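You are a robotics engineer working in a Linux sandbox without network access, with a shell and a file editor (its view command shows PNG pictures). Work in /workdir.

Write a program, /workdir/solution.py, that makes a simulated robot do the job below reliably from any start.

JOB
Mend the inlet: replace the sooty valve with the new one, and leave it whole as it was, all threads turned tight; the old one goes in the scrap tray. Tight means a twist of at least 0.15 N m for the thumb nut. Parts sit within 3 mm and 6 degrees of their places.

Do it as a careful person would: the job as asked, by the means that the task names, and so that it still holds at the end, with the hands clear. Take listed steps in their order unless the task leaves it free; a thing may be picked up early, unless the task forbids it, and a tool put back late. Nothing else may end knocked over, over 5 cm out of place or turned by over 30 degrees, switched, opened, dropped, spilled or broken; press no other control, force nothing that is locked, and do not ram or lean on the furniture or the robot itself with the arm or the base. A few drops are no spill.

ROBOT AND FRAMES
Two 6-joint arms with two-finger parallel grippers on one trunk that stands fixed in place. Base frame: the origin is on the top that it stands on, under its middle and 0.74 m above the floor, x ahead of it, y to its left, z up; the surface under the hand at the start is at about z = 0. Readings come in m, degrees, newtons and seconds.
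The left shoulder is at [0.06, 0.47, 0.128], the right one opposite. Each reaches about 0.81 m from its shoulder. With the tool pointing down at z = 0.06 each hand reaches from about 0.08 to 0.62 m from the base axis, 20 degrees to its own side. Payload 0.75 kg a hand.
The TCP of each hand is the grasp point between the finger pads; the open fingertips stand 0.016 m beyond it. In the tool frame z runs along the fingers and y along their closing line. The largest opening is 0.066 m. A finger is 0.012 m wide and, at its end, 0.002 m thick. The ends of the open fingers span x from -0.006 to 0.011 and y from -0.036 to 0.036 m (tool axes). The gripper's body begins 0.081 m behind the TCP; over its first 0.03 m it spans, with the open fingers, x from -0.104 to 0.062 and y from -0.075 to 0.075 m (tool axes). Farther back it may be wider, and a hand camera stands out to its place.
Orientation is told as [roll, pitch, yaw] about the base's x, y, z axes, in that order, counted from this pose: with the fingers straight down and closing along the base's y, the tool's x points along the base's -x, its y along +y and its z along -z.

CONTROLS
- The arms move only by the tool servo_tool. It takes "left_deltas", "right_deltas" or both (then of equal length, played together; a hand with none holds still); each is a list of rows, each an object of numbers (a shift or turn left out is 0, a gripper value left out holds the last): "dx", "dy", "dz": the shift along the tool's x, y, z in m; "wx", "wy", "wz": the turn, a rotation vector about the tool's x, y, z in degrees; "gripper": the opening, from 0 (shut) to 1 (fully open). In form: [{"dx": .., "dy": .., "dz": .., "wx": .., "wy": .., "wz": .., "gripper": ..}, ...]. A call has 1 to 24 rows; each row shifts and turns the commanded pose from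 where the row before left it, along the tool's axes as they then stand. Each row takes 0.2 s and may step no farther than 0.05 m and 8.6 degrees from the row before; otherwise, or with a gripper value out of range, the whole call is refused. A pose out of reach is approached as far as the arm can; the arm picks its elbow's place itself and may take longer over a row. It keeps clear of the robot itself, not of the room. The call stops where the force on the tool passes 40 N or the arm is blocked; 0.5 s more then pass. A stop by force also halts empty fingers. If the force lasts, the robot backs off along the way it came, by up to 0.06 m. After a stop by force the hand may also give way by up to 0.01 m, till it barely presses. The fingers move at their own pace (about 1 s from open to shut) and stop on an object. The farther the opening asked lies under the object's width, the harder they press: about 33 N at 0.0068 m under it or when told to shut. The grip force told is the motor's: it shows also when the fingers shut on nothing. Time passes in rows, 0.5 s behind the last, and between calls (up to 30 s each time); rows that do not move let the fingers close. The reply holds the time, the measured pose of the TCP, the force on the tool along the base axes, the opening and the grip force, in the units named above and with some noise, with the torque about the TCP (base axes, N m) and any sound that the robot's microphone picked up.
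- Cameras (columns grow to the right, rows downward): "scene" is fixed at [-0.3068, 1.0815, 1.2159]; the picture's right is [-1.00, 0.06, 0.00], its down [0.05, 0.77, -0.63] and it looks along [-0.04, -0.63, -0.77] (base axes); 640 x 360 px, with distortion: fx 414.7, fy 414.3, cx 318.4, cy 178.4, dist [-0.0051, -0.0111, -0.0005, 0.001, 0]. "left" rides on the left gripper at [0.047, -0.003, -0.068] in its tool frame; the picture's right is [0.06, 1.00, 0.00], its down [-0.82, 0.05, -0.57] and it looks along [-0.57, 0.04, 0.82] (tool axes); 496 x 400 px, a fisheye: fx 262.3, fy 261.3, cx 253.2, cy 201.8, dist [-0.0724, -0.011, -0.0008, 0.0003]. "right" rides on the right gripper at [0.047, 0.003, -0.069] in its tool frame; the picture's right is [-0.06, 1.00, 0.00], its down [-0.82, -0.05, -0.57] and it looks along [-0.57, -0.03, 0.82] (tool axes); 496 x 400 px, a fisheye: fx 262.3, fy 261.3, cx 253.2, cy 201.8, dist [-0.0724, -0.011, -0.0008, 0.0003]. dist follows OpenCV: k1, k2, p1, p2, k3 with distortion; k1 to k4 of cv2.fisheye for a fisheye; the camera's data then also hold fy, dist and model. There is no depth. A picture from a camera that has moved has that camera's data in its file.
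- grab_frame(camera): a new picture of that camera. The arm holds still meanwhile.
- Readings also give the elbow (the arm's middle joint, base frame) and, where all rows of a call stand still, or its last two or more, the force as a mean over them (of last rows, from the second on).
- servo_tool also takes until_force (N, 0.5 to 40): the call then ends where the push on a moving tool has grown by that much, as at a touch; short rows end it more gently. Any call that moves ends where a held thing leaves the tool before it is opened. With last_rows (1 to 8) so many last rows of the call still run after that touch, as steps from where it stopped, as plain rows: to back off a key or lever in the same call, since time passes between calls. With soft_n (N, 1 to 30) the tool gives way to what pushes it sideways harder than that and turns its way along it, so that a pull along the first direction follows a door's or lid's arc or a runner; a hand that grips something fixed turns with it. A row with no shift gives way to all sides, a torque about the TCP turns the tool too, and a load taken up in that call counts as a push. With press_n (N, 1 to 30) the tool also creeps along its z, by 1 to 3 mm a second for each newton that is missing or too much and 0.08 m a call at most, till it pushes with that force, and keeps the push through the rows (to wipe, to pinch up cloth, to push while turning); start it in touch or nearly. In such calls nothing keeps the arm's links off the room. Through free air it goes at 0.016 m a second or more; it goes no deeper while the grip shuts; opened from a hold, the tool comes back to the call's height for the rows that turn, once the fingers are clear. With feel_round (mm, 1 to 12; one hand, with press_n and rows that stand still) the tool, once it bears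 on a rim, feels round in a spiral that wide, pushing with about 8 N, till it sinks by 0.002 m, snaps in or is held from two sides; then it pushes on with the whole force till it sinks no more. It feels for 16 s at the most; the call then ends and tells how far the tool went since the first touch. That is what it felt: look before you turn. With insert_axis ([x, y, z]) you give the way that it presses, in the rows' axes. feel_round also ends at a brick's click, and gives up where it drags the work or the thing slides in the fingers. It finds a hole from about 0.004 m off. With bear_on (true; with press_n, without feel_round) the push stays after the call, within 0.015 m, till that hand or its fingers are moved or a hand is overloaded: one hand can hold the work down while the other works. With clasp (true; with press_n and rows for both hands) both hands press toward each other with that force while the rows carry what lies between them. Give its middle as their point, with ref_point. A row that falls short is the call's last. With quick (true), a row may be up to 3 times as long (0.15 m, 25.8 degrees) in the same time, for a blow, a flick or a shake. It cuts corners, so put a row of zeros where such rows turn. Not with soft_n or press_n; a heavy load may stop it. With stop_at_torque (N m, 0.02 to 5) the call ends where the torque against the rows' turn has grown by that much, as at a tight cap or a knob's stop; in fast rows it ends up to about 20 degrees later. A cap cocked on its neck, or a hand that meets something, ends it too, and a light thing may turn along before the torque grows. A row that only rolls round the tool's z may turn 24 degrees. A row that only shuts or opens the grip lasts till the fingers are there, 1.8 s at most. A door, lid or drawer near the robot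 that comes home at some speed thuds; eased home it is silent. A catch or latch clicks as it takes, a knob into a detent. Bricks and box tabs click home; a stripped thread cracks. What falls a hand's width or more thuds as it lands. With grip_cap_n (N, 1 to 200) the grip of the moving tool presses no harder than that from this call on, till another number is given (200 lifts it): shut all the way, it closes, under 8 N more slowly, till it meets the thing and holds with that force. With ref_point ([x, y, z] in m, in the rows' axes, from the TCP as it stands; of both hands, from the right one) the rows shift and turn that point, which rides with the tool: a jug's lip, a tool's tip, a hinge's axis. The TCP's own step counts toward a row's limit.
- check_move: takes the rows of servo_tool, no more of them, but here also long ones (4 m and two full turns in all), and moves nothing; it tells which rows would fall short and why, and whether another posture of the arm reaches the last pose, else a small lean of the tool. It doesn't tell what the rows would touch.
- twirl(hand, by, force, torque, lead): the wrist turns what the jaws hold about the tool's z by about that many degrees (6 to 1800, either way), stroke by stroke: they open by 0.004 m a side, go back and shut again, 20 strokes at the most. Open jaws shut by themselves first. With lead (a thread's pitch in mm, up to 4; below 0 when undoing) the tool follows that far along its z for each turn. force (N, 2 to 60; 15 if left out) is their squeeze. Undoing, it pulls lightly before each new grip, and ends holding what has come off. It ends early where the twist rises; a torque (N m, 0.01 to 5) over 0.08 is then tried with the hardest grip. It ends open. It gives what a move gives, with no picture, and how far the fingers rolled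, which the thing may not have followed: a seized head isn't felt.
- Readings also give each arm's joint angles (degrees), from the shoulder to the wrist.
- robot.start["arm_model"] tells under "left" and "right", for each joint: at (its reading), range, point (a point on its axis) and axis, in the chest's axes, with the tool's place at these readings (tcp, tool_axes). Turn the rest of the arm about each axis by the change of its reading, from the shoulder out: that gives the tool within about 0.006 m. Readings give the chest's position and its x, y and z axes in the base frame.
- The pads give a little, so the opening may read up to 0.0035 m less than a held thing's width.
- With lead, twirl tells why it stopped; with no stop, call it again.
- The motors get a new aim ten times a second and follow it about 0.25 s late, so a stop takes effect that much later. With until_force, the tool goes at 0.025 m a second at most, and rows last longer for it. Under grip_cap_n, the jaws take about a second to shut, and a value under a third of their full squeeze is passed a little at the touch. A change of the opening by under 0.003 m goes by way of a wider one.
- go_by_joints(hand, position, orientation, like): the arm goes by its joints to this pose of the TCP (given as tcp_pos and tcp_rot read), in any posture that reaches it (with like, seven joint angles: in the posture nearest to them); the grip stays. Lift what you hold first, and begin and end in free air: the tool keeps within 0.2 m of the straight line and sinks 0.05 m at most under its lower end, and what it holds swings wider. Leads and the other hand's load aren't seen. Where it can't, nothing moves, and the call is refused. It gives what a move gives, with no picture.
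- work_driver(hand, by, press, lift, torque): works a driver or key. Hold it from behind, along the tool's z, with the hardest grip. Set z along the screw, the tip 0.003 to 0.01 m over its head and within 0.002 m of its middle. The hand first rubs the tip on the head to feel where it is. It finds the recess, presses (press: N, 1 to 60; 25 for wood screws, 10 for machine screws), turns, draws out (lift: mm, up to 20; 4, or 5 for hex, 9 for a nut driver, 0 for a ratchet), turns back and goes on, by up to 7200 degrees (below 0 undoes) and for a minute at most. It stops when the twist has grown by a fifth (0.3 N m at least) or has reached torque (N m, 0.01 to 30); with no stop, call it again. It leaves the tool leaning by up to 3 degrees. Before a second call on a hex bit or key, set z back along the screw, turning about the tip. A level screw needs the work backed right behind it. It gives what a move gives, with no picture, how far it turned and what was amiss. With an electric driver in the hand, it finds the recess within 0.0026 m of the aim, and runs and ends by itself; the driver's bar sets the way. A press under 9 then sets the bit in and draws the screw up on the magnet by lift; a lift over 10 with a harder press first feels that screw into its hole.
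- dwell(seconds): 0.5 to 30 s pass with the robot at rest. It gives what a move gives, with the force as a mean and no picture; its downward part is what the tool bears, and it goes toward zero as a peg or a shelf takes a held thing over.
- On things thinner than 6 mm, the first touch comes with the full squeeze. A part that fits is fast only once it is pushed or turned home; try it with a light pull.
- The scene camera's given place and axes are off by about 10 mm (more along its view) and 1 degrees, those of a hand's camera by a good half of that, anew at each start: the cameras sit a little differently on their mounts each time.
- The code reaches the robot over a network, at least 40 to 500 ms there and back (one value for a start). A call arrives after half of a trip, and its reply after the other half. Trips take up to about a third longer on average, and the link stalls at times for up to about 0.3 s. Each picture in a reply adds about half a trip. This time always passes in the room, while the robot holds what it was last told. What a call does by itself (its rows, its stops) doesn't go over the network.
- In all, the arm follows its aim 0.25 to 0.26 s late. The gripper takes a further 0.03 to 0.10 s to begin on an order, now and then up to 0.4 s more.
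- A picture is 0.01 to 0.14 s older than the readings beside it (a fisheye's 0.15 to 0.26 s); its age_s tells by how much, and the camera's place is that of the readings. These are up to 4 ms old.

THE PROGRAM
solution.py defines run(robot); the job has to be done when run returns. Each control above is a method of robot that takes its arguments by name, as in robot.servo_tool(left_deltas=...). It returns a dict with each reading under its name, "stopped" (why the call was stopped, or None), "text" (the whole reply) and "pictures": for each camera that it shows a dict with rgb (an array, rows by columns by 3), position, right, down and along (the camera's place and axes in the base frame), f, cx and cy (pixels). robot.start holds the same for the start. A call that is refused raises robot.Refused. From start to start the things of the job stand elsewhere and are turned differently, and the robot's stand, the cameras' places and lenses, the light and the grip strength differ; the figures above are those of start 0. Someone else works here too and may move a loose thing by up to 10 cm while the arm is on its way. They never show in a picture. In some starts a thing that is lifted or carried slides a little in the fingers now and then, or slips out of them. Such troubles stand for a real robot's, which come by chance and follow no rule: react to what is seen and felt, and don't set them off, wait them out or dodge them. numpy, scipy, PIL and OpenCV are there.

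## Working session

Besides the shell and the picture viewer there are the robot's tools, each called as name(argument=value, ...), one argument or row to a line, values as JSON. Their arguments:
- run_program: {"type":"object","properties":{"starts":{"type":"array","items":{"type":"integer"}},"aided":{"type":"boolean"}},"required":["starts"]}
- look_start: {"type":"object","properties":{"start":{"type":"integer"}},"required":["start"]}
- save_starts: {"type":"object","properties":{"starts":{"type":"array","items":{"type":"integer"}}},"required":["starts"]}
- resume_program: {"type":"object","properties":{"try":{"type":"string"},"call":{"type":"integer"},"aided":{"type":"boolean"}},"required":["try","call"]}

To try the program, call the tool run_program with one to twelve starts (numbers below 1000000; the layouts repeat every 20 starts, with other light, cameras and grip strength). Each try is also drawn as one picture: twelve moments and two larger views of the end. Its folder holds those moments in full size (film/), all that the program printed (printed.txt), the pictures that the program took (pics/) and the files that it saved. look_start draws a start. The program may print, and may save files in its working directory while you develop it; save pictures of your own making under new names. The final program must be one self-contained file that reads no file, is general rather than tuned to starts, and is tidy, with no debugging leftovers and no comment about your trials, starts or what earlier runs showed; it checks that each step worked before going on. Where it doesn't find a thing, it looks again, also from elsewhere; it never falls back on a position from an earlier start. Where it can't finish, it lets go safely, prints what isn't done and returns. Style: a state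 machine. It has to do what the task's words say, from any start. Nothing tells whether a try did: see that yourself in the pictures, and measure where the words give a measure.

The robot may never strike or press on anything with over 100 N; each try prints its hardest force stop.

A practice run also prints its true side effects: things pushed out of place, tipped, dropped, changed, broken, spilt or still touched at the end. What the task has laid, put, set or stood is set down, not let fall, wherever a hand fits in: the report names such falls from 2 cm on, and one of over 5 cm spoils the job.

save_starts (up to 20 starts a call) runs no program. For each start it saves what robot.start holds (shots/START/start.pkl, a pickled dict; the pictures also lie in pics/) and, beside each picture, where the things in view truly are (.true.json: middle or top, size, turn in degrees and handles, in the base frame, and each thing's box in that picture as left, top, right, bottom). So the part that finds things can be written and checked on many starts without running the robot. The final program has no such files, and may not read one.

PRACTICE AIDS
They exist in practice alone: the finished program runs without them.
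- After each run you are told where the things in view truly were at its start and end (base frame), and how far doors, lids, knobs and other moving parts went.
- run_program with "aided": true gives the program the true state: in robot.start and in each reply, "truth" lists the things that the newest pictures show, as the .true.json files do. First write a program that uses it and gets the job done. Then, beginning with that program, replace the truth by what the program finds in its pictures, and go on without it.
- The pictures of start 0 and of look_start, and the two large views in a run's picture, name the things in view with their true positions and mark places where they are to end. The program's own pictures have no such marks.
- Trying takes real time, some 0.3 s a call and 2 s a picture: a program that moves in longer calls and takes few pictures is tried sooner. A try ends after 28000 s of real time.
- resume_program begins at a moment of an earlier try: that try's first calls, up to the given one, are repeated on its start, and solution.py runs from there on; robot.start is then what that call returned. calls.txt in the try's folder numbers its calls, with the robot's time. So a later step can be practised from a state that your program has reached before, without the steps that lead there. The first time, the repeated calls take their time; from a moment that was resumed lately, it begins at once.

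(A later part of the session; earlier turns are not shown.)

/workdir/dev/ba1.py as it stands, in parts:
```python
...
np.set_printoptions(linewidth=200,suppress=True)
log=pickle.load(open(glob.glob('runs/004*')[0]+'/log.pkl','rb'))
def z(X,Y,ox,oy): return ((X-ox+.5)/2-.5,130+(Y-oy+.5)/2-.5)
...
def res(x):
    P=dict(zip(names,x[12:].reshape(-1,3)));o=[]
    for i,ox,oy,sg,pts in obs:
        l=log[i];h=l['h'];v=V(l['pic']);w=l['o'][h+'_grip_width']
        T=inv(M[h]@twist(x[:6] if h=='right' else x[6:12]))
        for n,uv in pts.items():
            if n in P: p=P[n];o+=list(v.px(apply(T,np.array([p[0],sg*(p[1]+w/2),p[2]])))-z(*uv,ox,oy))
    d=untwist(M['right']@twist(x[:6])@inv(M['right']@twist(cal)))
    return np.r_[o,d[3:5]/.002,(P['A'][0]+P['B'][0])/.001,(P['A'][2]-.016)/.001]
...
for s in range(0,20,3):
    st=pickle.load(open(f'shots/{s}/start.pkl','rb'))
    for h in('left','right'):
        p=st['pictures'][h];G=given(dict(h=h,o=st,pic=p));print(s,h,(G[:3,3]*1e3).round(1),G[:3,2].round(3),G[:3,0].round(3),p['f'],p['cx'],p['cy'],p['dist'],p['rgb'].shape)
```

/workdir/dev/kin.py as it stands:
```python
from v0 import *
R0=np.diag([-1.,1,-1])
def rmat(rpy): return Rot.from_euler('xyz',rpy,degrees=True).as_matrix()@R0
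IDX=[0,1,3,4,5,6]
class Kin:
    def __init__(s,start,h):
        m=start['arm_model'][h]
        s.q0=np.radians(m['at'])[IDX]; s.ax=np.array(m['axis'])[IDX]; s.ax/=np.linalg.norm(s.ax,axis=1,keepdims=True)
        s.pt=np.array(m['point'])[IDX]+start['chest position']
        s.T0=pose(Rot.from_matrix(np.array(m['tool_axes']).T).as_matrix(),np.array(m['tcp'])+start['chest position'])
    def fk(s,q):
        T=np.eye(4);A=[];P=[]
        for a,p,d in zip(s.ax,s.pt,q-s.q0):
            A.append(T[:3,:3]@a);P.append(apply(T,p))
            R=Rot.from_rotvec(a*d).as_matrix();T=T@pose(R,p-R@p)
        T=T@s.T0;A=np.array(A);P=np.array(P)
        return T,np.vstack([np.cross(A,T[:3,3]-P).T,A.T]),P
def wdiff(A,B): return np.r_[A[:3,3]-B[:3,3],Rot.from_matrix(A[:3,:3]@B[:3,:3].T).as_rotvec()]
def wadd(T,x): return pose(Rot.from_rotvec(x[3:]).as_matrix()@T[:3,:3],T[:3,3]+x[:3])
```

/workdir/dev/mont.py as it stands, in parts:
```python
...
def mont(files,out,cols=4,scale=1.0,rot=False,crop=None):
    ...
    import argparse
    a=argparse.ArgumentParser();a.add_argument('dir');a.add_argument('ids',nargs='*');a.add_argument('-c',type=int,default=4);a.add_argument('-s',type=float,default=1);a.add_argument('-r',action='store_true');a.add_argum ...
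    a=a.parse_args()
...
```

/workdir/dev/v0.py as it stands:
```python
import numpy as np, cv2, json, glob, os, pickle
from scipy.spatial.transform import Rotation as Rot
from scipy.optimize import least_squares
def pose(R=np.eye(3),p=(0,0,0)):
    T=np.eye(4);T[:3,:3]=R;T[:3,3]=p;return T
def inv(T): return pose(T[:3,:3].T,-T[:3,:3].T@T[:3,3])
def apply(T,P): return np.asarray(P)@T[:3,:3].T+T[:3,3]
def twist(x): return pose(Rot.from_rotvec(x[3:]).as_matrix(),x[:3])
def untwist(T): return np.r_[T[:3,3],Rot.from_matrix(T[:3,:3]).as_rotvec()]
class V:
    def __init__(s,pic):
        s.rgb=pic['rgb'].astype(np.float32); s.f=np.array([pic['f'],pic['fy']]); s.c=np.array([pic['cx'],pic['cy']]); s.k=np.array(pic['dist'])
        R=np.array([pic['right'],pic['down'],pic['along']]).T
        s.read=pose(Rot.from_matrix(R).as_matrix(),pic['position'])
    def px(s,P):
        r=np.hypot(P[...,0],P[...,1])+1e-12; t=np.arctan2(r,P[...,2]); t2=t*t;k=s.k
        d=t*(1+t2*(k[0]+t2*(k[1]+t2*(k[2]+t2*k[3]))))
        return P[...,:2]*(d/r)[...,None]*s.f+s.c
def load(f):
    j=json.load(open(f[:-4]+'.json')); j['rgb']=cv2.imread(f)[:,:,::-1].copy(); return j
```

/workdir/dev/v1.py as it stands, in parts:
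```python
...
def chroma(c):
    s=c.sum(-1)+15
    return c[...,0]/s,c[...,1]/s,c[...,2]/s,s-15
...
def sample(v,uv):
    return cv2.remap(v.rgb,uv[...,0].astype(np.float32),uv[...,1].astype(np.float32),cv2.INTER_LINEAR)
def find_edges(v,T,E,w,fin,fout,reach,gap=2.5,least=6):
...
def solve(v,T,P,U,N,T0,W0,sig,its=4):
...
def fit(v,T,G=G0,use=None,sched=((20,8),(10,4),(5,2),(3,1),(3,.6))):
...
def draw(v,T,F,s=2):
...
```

```bash
cd /workdir; cat > dev/ba2.py <<'EOF'
import sys; sys.path.insert(0,'dev')
from kin import *
from v1 import *
from mont import mont
np.set_printoptions(linewidth=200,suppress=True)
log=pickle.load(open(glob.glob('runs/004*')[0]+'/log.pkl','rb'))
def nominal(h):
    s=1 if h=='left' else -1
    R=np.array([[.0595*s,.998,0],[-.817,.049*s,-.5745],[-.5742,.034*s,.818]]).T
    return pose(Rot.from_matrix(R).as_matrix(),(.047,-.003*s,-.069))
views=[(('0',l['h']),V(l['pic']),l['o'][l['h']+'_grip_width']) for l in log if 'pic' in l]
for s in range(1,20):
    st=pickle.load(open(f'shots/{s}/start.pkl','rb'))
    for h in('left','right'): views.append(((str(s),h),V(st['pictures'][h]),st[h+'_grip_width']))
keys=sorted({k for k,_,_ in views},key=lambda k:(int(k[0]),k[1]))
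# lines: endpoints (mm), outward dir
LN=np.array([[[9,0,16],[.6,0,16]],[[-.5,.2,12.5],[-22.5,5.8,-50]],[[9.3,2.2,14],[17,22,-32]],[[27,14,-42],[27,22,-42]]])*1e-3
OUT=np.array([[0,-1,1],[-1,-1,0],[1,1,.5],[1,0,1.]])
NS=[5,20,20,5]
def edges(LN,w):
    P=[];D=[];O=[];I=[]
    for sg in(1,-1):
        for k,(l,o,n) in enumerate(zip(LN,OUT,NS)):
            t=(np.arange(n)+1)/(n+1);m=np.array([1,sg,1])
            P.append((l[0]+t[:,None]*(l[1]-l[0])+[0,w/2,0])*m);D.append(np.tile((l[1]-l[0])*m/np.linalg.norm(l[1]-l[0]),(n,1)));O.append(np.tile(o*m,(n,1)));I+=[k]*n
    return np.vstack(P),np.vstack(D),np.vstack(O),np.array(I)
dark=lambda c:c.sum(-1)<260
W=np.array([-.33,-.33,-.33])
def meas(v,T,LN,w,reach,use):
    P,D,O,I=edges(LN,w);m=np.isin(I,use)
    Pg,U,N=find_edges(v,T,(P[m],D[m],O[m]),W,dark,anyc,reach)
    idx=np.array([np.argmin(abs(P-p).sum(1)) for p in Pg],int)
    return idx,U,N
mount={k:np.zeros(6) for k in keys}
mount['0','right']=np.r_[-.0012,-.0014,-.0096,0,0,0]+np.r_[nominal('right')[:3,:3].T@[0,0,.0017],0,0,0]
mount['0','left']=np.r_[.004,0,-.002,0,0,0]
# initial knuckle / outer from picture 0,2,4 by hand
def zz(X,Y,ox,oy): return np.array([(X-ox+.5)/2-.5,130+(Y-oy+.5)/2-.5])
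hand={2:[(0,-1,[(250,137),(140,198)],0,0),(0,1,[(790,117),(905,171)],0,0),(2,-1,[(1300,141),(1190,202)],992,0),(2,1,[(1720,130),(1820,180)],992,0),(4,-1,[(420,671),(320,742)],0,540),(4,1,[(620,672),(715,729)],0,540)],
3:[(0,-1,[(75,207),(110,209)],0,0),(2,-1,[(1130,211),(1160,212)],992,0),(2,1,[(1860,186),(1885,181)],992,0),(4,-1,[(255,754),(290,756)],0,540),(4,1,[(730,739),(765,735)],0,540)]}
T=inv(nominal('right')@twist(mount['0','right']))
for k,ob in hand.items():
    def r(x):
        l=x.reshape(2,3);o=[]
        for i,sg,pts,ox,oy in ob:
            _,v,w=views[i];t=np.linspace(-.5,1.5,400)[:,None]
            u=v.px(apply(T,(l[0]+t*(l[1]-l[0])+[0,w/2,0])*[1,sg,1]))
            for p in pts:
                q=zz(*p,ox,oy);j=min(np.linalg.norm(u-q,axis=1).argmin(),398);d=u[j+1]-u[j];o.append((d[0]*(q-u[j])[1]-d[1]*(q-u[j])[0])/np.linalg.norm(d))
        return np.r_[o,(x-LN[k].ravel())/.01]
    s=least_squares(r,LN[k].ravel(),x_scale=1e-3);LN[k]=s.x.reshape(2,3);print(k,LN[k]*1e3,s.fun.round(1))
W0=np.diag(1/np.array([.01]*3+[.01]*3)**2)
def fitm(k,v,w,T,sched):
    T0=inv(nominal(k[1]))
    for reach,sig in sched:
        idx,U,N=meas(v,T,LN,w,reach,(0,1,2,3));P=edges(LN,w)[0][idx]
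        T,A,r=solve(v,T,P,U,N,T0,W0,sig)
    return T,(abs(r)<1).sum()
done=set()
for k,v,w in views:
    if k in done or k==('0','right'): continue
    done.add(k)
    best=max((fitm(k,v,w,inv(nominal(k[1])@twist(np.r_[0,0,dz,0,0,0])),((30,10),(15,5),(8,2),(4,1))) for dz in(-.012,0,.012)),key=lambda a:a[1])
    mount[k]=untwist(inv(nominal(k[1]))@inv(best[0]))
from scipy.sparse import lil_matrix
for it in range(3):
    ms=[meas(v,inv(nominal(k[1])@twist(mount[k])),LN,w,4 if it==0 else 3,(0,1,2,3)) for k,v,w in views]
    L0=LN.copy()
    def res(x):
        L=x[:24].reshape(4,2,3);mm=dict(zip(keys,x[24:].reshape(-1,6)));o=[];c={}
        for (k,v,w),(idx,U,N) in zip(views,ms):
            if w not in c: c[w]=edges(L,w)[0]
            o.append(((v.px(apply(inv(nominal(k[1])@twist(mm[k])),c[w][idx]))-U)*N).sum(1)/.4)
        X=x[24:].reshape(-1,6)
        return np.r_[np.concatenate(o),(X/np.array([.005]*3+[.006]*3)).ravel(),(x[:24]-L0.ravel())/.003,(L[0,:,2].mean()-.016)/.0001,(L[0,:,0].mean()-.0048)/.0001]
    s=least_squares(res,np.r_[LN.ravel(),np.ravel([mount[k] for k in keys])],x_scale=1e-3,loss='soft_l1',max_nfev=6)
    LN=s.x[:24].reshape(4,2,3);mount=dict(zip(keys,s.x[24:].reshape(-1,6)))
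    print(np.median(abs(s.fun))*.4,(LN*1e3).round(2).tolist())
X=np.array([mount[k] for k in keys])*np.r_[[1e3]*3,[57.3]*3]
print(X.mean(0).round(2),X.std(0).round(2));print(X[:8].round(1));print([len(m[0]) for m in ms])
ims=[]
for i in(2,4,15,30):
    k,v,w=views[i];idx,U,N=ms[i];ims.append(draw(v,inv(nominal(k[1])@twist(mount[k])),[(edges(LN,w)[0][idx],U,N)],1.6))
mont(ims,'tmp/m.png',2,crop=(0,200,800,640))
pickle.dump((LN,mount),open('tmp/fing.pkl','wb'))
EOF
time python3 dev/ba2.py
```

```text
2 [[  4.7639826    5.62968399  14.23560654]
 [ 16.09688777  23.49796102 -31.55691338]] [-0.4 -0.8  0.4  1.2  1.2  2.8 -0.   0.2 -0.4 -1.6 -0.3 -0.4 -0.5  0.3  0.  -0.1  0.1  0. ]
3 [[ 29.23210116  16.05051676 -47.63343953]
 [ 26.53644029  23.26512071 -44.77048589]] [ 0.7 -0.2  1.2  0.9  2.1  1.   1.5  0.4  0.8  0.3  0.2  0.2 -0.6 -0.   0.1 -0.3]
0.28979744237123484 [[[9.0, -0.09, 16.04], [0.6, -0.05, 16.02]], [[-0.14, -0.39, 12.32], [-22.16, 5.85, -50.12]], [[5.54, 5.72, 14.47], [15.38, 23.56, -31.71]], [[29.38, 16.07, -47.54], [26.57, 23.27, -44.74]]]
0.16533366483302592 [[[8.96, 0.42, 17.12], [0.56, -0.01, 14.51]], [[-0.3, -0.29, 12.44], [-23.05, 6.26, -49.67]], [[6.38, 4.31, 14.15], [15.45, 24.83, -31.21]], [[29.94, 16.78, -48.93], [24.26, 21.12, -41.6]]]
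0.15804007055958888 [[[8.98, 0.47, 17.12], [0.59, 0.44, 14.43]], [[-0.11, -0.42, 12.36], [-22.93, 6.2, -49.72]], [[6.31, 4.45, 14.2], [15.55, 24.66, -31.27]], [[29.93, 16.73, -48.91], [23.76, 20.9, -41.86]]]
[ 0.11  2.49 -4.77 -0.43  0.11  0.03] [3.13 3.39 6.04 0.22 0.22 0.37]
[[  2.7   2.1  -5.5  -0.4   0.8  -0.3]
 [ -2.5  -2.2 -11.5  -0.6   0.4  -0.9]
 [ -2.7   1.7   1.   -0.3   0.    0.1]
 [ -3.2  -2.4  -5.8  -0.6  -0.1  -0.4]
 [  1.1  -2.   -6.6  -0.7   0.2   0. ]
 [  3.5   4.   -1.5  -0.4   0.3  -0.5]
 [ -1.8  -2.3   0.2  -0.2  -0.1   0.2]
 [  1.6   5.   -6.9  -0.4   0.    0.3]]
[63, 64, 66, 77, 72, 68, 64, 83, 83, 85, 83, 33, 74, 80, 81, 81, 80, 80, 79, 66, 80, 80, 81, 77, 81, 79, 78, 82, 80, 80, 78, 78, 85, 72, 80, 81, 86, 78, 80, 74, 80, 80, 80, 80, 81, 80, 80, 80, 80, 80]
real	0m37.204s
user	0m36.845s
sys	0m2.775s
```

View /workdir/tmp/m.png

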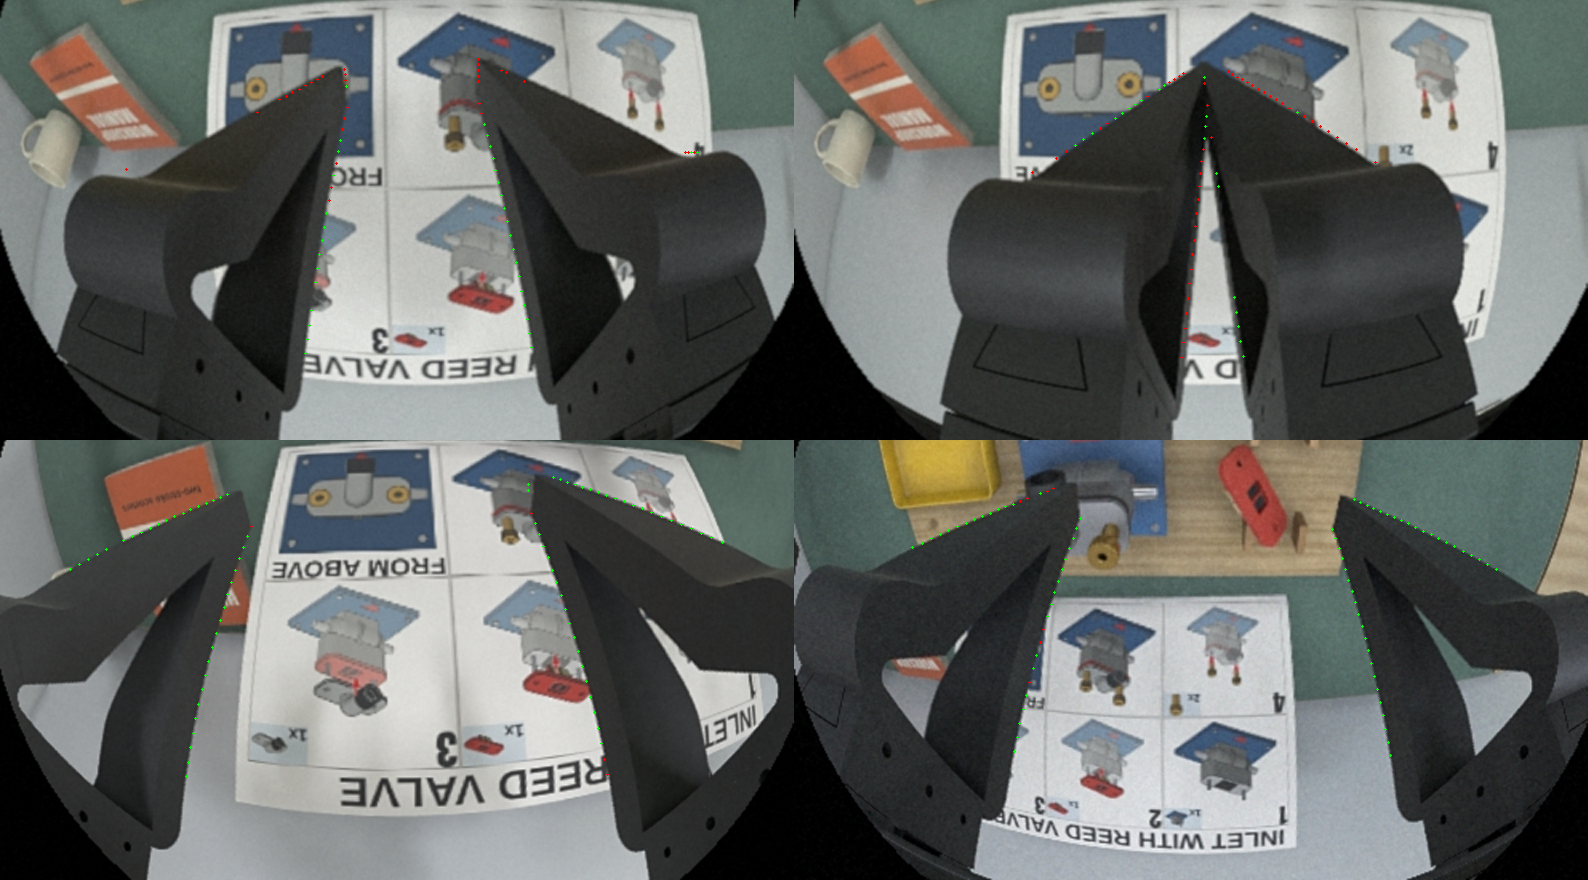

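```bash
cd /workdir; python3 - <<'EOF'
s=open('dev/ba2.py').read()
a=s.index('for it in range(3):'); b=s.index('X=np.array([mount[k]')
s=s[:a]+'''
def resv(k,v,w,L,m,me):
    idx,U,N=me
    return ((v.px(apply(inv(nominal(k[1])@twist(m)),edges(L,w)[0][idx]))-U)*N).sum(1)
LN[3]=np.array([[28.5,14,-47],[28.5,22,-47]])*1e-3
L0=LN.copy(); dw=np.zeros(len(views))
for it in range(10):
    ms=[meas(v,inv(nominal(k[1])@twist(mount[k])),LN,w+dw[i],[14,10,8,6,4,3,3,3,3,3][it],(0,1,2,3)) for i,(k,v,w) in enumerate(views)]
    n=24+6*len(keys)+len(views);A=np.zeros((n,n));b=np.zeros(n);sig=[4,3,2,1.5,1,.7,.5,.5,.5,.5][it];allr=[]
    for i,((k,v,w),me) in enumerate(zip(views,ms)):
        ki=keys.index(k);cols=np.r_[np.arange(24),24+6*ki+np.arange(6),24+6*len(keys)+i]
        x=np.r_[LN.ravel(),mount[k],dw[i]]
        f=lambda x:resv(k,v,w+x[30],x[:24].reshape(4,2,3),x[24:30],me)
        r=f(x);J=np.stack([(f(x+1e-6*e)-r)/1e-6 for e in np.eye(31)],1);wt=1/(1+(r/sig)**2)**2/.4**2*(4 if i<12 else 1)
        A[np.ix_(cols,cols)]+=J.T@(wt[:,None]*J);b[cols]-=J.T@(wt*r);allr.append(r)
    x=np.r_[LN.ravel()-L0.ravel(),np.ravel([mount[k] for k in keys]),dw]
    pw=1/np.r_[[.006]*24,np.tile([.004,.004,.006,.007,.007,.007],len(keys)),[.0002]*len(views)]**2
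    A+=np.diag(pw);b-=pw*x
    d=np.linalg.solve(A,b);LN=LN+d[:24].reshape(4,2,3);dw+=d[24+6*len(keys):]
    for j,k in enumerate(keys): mount[k]=mount[k]+d[24+6*j:30+6*j]
print(np.median(abs(np.concatenate(allr))),(LN*1e3).round(2).tolist(),(dw[:12]*1e3).round(2))
'''+s[b:]
open('dev/ba2.py','w').write(s)
EOF
time python3 dev/ba2.py | tail -12
```

```text
 [ 26.53644029  23.26512071 -44.77048589]] [ 0.7 -0.2  1.2  0.9  2.1  1.   1.5  0.4  0.8  0.3  0.2  0.2 -0.6 -0.   0.1 -0.3]
0.08330383825876192 [[[9.05, -0.63, 14.25], [0.7, -0.75, 13.99]], [[-1.1, -0.49, 12.97], [-23.66, 5.81, -48.88]], [[9.36, 1.64, 13.02], [18.3, 21.57, -32.23]], [[30.32, 19.56, -49.59], [28.17, 21.38, -46.96]]] [-0.05  0.12  0.51  0.86 -0.81  0.5  -0.04 -0.27 -0.07  0.38  0.71 -0.96]
[ 0.09  0.02  0.24 -0.01  0.12  0.05] [3.08 3.19 5.96 0.36 0.42 0.32]
[[ 2.7  0.2 -0.5  0.2  0.8 -0.4]
 [-1.3 -2.  -8.9  0.1 -0.1 -0.3]
 [-3.1 -1.1  6.1  0.1  0.3  0. ]
 [-2.8 -4.2 -1.4  0.  -0.3 -0.4]
 [ 0.8 -4.4 -1.9 -0.6  0.3 -0. ]
 [ 3.5  1.3  3.7  0.1  0.3 -0.3]
 [-2.1 -4.3  4.8  0.5  0.1  0.1]
 [ 2.   2.3 -1.5  0.1 -0.2  0.4]]
[100, 100, 100, 99, 90, 99, 100, 91, 100, 100, 97, 82, 85, 95, 92, 88, 90, 94, 89, 88, 95, 90, 94, 91, 95, 89, 93, 90, 98, 100, 98, 89, 89, 92, 89, 90, 90, 87, 90, 90, 89, 90, 97, 90, 99, 90, 89, 90, 99, 99]
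real	0m15.453s
user	0m13.218s
sys	0m2.424s
```

View /workdir/tmp/m.png

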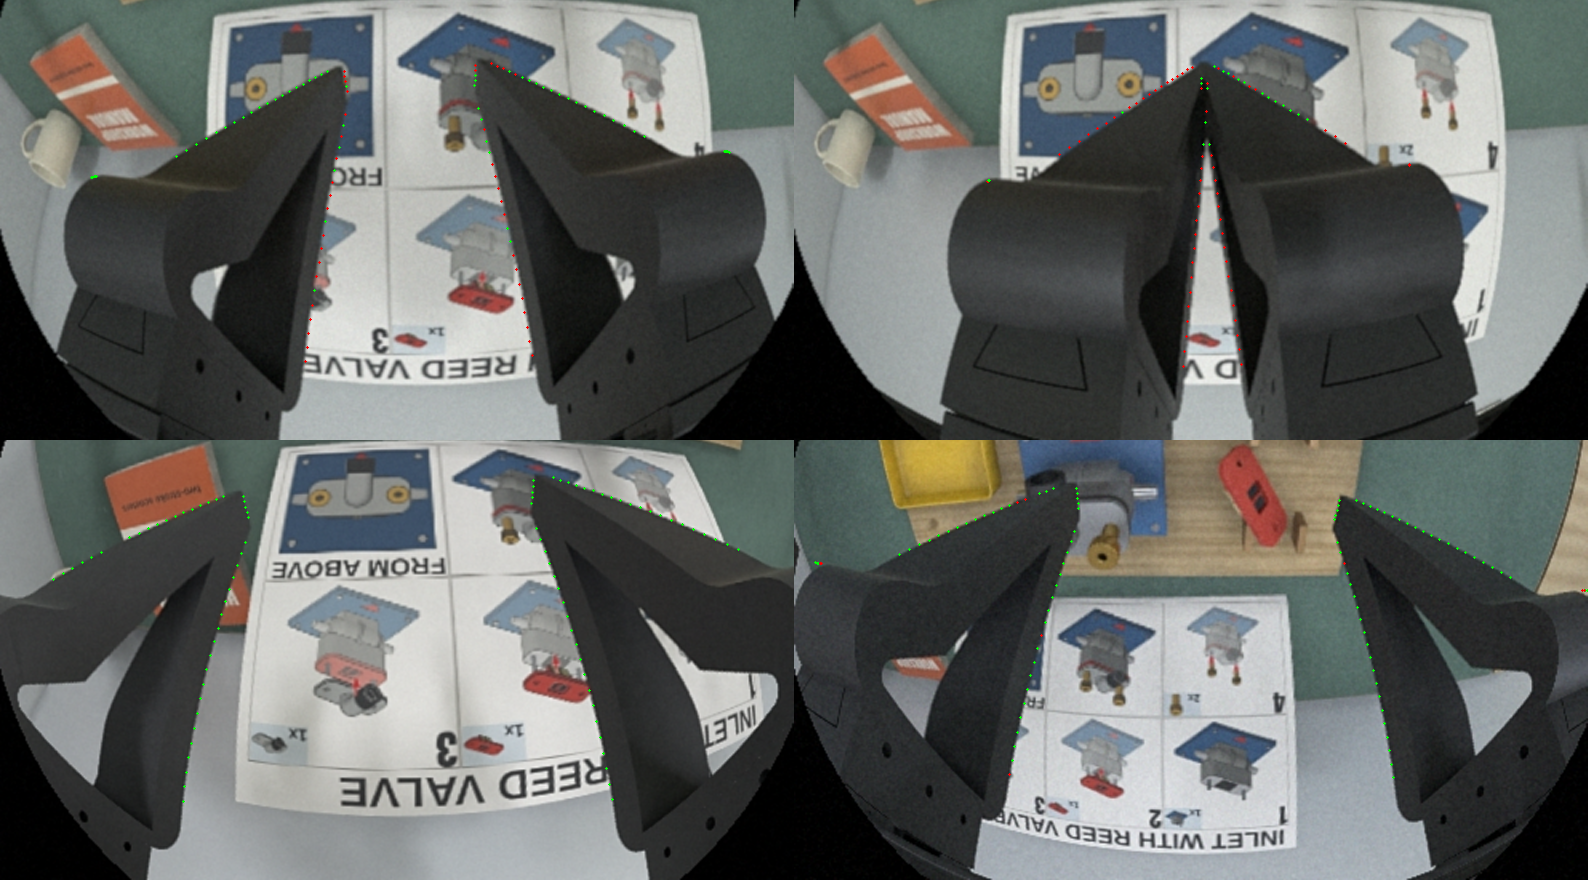

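```bash
cd /workdir
cat > dev/t3.py <<'EOF'
import sys; sys.path.insert(0,'dev')
from kin import *
from v1 import *
np.set_printoptions(linewidth=200,suppress=True)
LN,mount=pickle.load(open('tmp/fing.pkl','rb'))
def med(v,T,P):
    u=v.px(apply(T,P));ok=(u>3).all(1)&(u[:,0]<490)&(u[:,1]<395)&(np.hypot(*(u-v.c).T)<240)
    return np.median(sample(v,u[ok][None])[0],0) if ok.sum()>3 else np.zeros(3)
def grid(x0,x1,y0,y1,z): return np.array([(x,y,z) for x in np.linspace(x0,x1,8) for y in np.linspace(y0,y1,8)])
for s in range(20):
    st=pickle.load(open(f'shots/{s}/start.pkl','rb'))
    c=[t for t in json.load(open(f'shots/{s}/pics/000_right.true.json'))['things'] if t['name']=='inlet housing'][0]['centre']
    for h in('left','right'):
        if s%2==(h=='left'): continue
        v=V(st['pictures'][h]);T=inv(v.read@twist(mount[str(s),h]))@pose(p=(c[0],c[1],0))
        im=v.rgb; sm=cv2.GaussianBlur(im,(0,0),2); r,g,b,S=chroma(sm)
        bl=np.median(sm[(b-r>.15)&(b-g>.06)&(S>120)],0)
        fing=np.median(np.vstack([im[235:250,95:115].reshape(-1,3),im[225:240,395:415].reshape(-1,3)]),0)
        print(s,h,'wood',med(v,T,grid(.02,.1,.08,.14,.012) if h=='left' else grid(.02,.1,-.22,-.1,.012)).round(),'blue',bl.round(),'mat',med(v,T,grid(-.1,.1,.3,.36,0) if h=='left' else grid(-.1,.1,-.34,-.29,0)).round(),'fing',fing,'noise',np.std((im-sm)[5:25,5:25]).round(1),np.std((im-sm)[235:250,95:115]).round(1))
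H=pose(p=(.26,-.08,0))
for f in sorted(glob.glob('runs/002*/pics/0*_right.png')):
    v=V(load(f));C0=v.read@twist(mount['0','right']);C1=wadd(C0,np.r_[0,-.003,0,np.radians([-1.85,-.47,-.42])])
    try: T,A,r,F=fit(v,inv(C1)@H,sched=((25,8),(15,6),(10,4),(5,2),(3,1),(3,.6)))
    except Exception as e: continue
    C=H@inv(T);d=wdiff(C,C0)
    print(f[-13:],C0[:3,3].round(3),v.read[:3,2].round(2),(d[:3]*1e3).round(1),np.degrees(d[3:]).round(2),(abs(r)<.7).sum(),len(r),np.median(v.rgb[235:250,95:115].reshape(-1,3),0))
EOF
python3 dev/t3.py
```

```text
0 left wood [141. 124.  92.] blue [ 64.  89. 123.] mat [ 84. 105.  95.] fing [37. 39. 38.] noise 0.4 0.8
1 right wood [151. 133.  99.] blue [ 61.  82. 105.] mat [ 84. 102.  92.] fing [46. 45. 43.] noise 1.0 1.8
2 left wood [135. 113.  89.] blue [58. 76. 97.] mat [83. 97. 86.] fing [40.5 39.  36.5] noise 0.4 1.7
3 right wood [131. 115.  78.] blue [58. 77. 96.] mat [65. 79. 67.] fing [38. 38. 35.] noise 0.9 8.7
4 left wood [116. 106.  82.] blue [49. 68. 90.] mat [64. 82. 76.] fing [26. 29. 30.] noise 0.8 1.3
5 right wood [141. 118.  85.] blue [56. 73. 93.] mat [74. 87. 75.] fing [35. 34. 31.] noise 0.8 8.2
6 left wood [123. 114.  90.] blue [52. 72. 96.] mat [69. 90. 84.] fing [32. 35. 35.] noise 1.1 1.7
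7 right wood [117. 106.  79.] blue [48. 66. 87.] mat [62. 78. 71.] fing [33.5 35.  35. ] noise 0.8 7.3
8 left wood [122. 113.  90.] blue [ 56.  79. 109.] mat [70. 92. 91.] fing [31. 34. 36.] noise 0.8 15.3
9 right wood [110. 100.  80.] blue [49. 66. 90.] mat [59. 77. 74.] fing [31.  34.5 35.5] noise 0.5 0.8
10 left wood [148. 132. 105.] blue [ 68.  91. 121.] mat [ 87. 109. 103.] fing [39. 40. 41.] noise 1.4 16.6
11 right wood [123. 109.  81.] blue [51. 67. 85.] mat [66. 82. 74.] fing [39. 39. 38.] noise 0.4 0.8
12 left wood [142. 129. 102.] blue [ 69.  90. 120.] mat [ 83. 104.  99.] fing [40.5 44.  44. ] noise 1.3 2.8
13 right wood [154. 140. 105.] blue [ 60.  81. 103.] mat [71. 89. 80.] fing [37. 39. 38.] noise 0.6 3.4
14 left wood [147. 137. 106.] blue [ 59.  81. 104.] mat [ 84. 106.  99.] fing [36.5 39.5 39.5] noise 0.7 1.6
15 right wood [119. 109.  83.] blue [58. 76. 99.] mat [66. 86. 83.] fing [32. 35. 37.] noise 1.1 6.2
16 left wood [144. 129.  99.] blue [ 73.  99. 128.] mat [ 87. 108. 101.] fing [43. 45. 45.] noise 0.8 2.3
17 right wood [103.  95.  74.] blue [45. 64. 84.] mat [58. 76. 72.] fing [28. 30. 31.] noise 0.6 6.1
18 left wood [122. 110.  83.] blue [ 57.  78. 101.] mat [71. 89. 80.] fing [34. 36. 35.] noise 0.4 1.2
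19 right wood [134. 118.  89.] blue [57. 74. 96.] mat [75. 92. 86.] fing [42. 43. 43.] noise 0.8 3.2
000_right.png [ 0.22  -0.22   0.376] [ 0.57 -0.04 -0.82] [ 4.6  1.  -0.9] [-2.03  0.02 -0.79] 155 164 [47. 48. 47.]
004_right.png [ 0.214 -0.077  0.325] [ 0.57 -0.04 -0.82] [ 4.1 -1.8 -2.1] [-1.58 -0.4  -0.83] 133 149 [45. 46. 44.]
006_right.png [ 0.254 -0.144  0.267] [ 0.81 -0.04 -0.58] [2.2 4.9 3. ] [-1.67  1.46 -0.75] 51 52 [51. 51. 50.]
009_right.png [ 0.251 -0.042  0.277] [ 0.82 -0.03 -0.56] [  4.2 -12.9  -2.9] [-1.05 -0.46 -0.73] 55 56 [42. 43. 42.]
011_right.png [0.256 0.029 0.274] [ 0.83 -0.04 -0.56] [ 2.4 -2.3 -7.7] [-2.17  0.4  -0.83] 77 79 [42. 44. 42.]
013_right.png [0.254 0.05  0.232] [ 0.82 -0.04 -0.57] [ 2.8 -2.5  1.8] [-0.93 -0.15 -1.04] 56 56 [38. 39. 38.]
015_right.png [0.253 0.051 0.234] [ 0.82 -0.03 -0.57] [ 2.5 -2.  -0.6] [-0.98 -0.18 -0.97] 57 57 [39. 40. 39.]
017_right.png [ 0.206 -0.076  0.269] [ 0.57 -0.05 -0.82] [ 7.2  7.  -3. ] [-1.88 -1.84 -0.63] 86 104 [42. 43. 41.]
020_right.png [ 0.206 -0.116  0.251] [ 0.57 -0.04 -0.82] [3.5 2.4 1.2] [-1.62 -0.58 -0.43] 108 129 [44. 45. 44.]
022_right.png [ 0.204 -0.083  0.279] [ 0.58 -0.02 -0.82] [ 3.5 -8.  -5.5] [-1.5  -0.65 -0.69] 87 104 [40. 41. 39.]
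024_right.png [ 0.136 -0.073  0.269] [ 0.58 -0.04 -0.82] [12.3 -2.3  0.8] [-1.36 -0.4  -0.97] 151 166 [41. 41. 39.]
026_right.png [ 0.099 -0.077  0.189] [ 0.87 -0.04 -0.5 ] [ 8.4 -2.2  4.2] [-1.04  1.63 -1.01] 108 116 [39. 39. 38.]
029_right.png [ 0.134 -0.082  0.278] [ 0.58 -0.02 -0.81] [ 6.7 -3.3 -2.6] [-1.69 -0.96 -0.56] 151 166 [39. 40. 39.]
031_right.png [ 0.233 -0.213  0.271] [ 0.3   0.46 -0.83] [-0.9  2.4  2.2] [-2.   -0.27 -1.91] 159 176 [42. 43. 41.]
033_right.png [ 0.258 -0.239  0.176] [ 0.03  0.87 -0.49] [ 1.6 -1.7  5.1] [-3.57  0.49 -0.14] 101 112 [33. 34. 32.]
036_right.png [ 0.256 -0.227  0.277] [ 0.05  0.59 -0.81] [ 2.8 -2.4 -4.8] [-0.54 -0.   -0.59] 147 160 [34.  35.5 32.5]
038_right.png [ 0.205 -0.078  0.293] [ 0.58 -0.04 -0.82] [ 4.4 -4.6 -2. ] [-1.72 -0.53  0.85] 85 102 [44. 45. 44.]
040_right.png [0.2   0.026 0.294] [ 0.57 -0.04 -0.82] [ 2.7 -2.8 -6.9] [-2.47 -0.16 -0.93] 132 148 [40. 41. 39.]
043_right.png [0.195 0.081 0.177] [ 0.57 -0.03 -0.82] [ 5.8 -2.6 -3.6] [-2.94 -0.06 -1.1 ] 62 68 [35. 34. 31.]
045_right.png [0.209 0.043 0.168] [ 0.43  0.37 -0.82] [-3.3  1.6 -2.7] [-1.93 -1.9  -2.43] 26 27 [38. 38. 35.]
047_right.png [0.247 0.024 0.182] [ 0.04  0.58 -0.81] [ -1.   -3.1 -13.1] [-1.9  -1.43 -0.8 ] 37 38 [36. 36. 33.]
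049_right.png [0.247 0.022 0.19 ] [ 0.04  0.58 -0.81] [ 1.2 -3.9 -1.2] [-1.34 -0.75 -0.91] 39 39 [35. 36. 34.]
```

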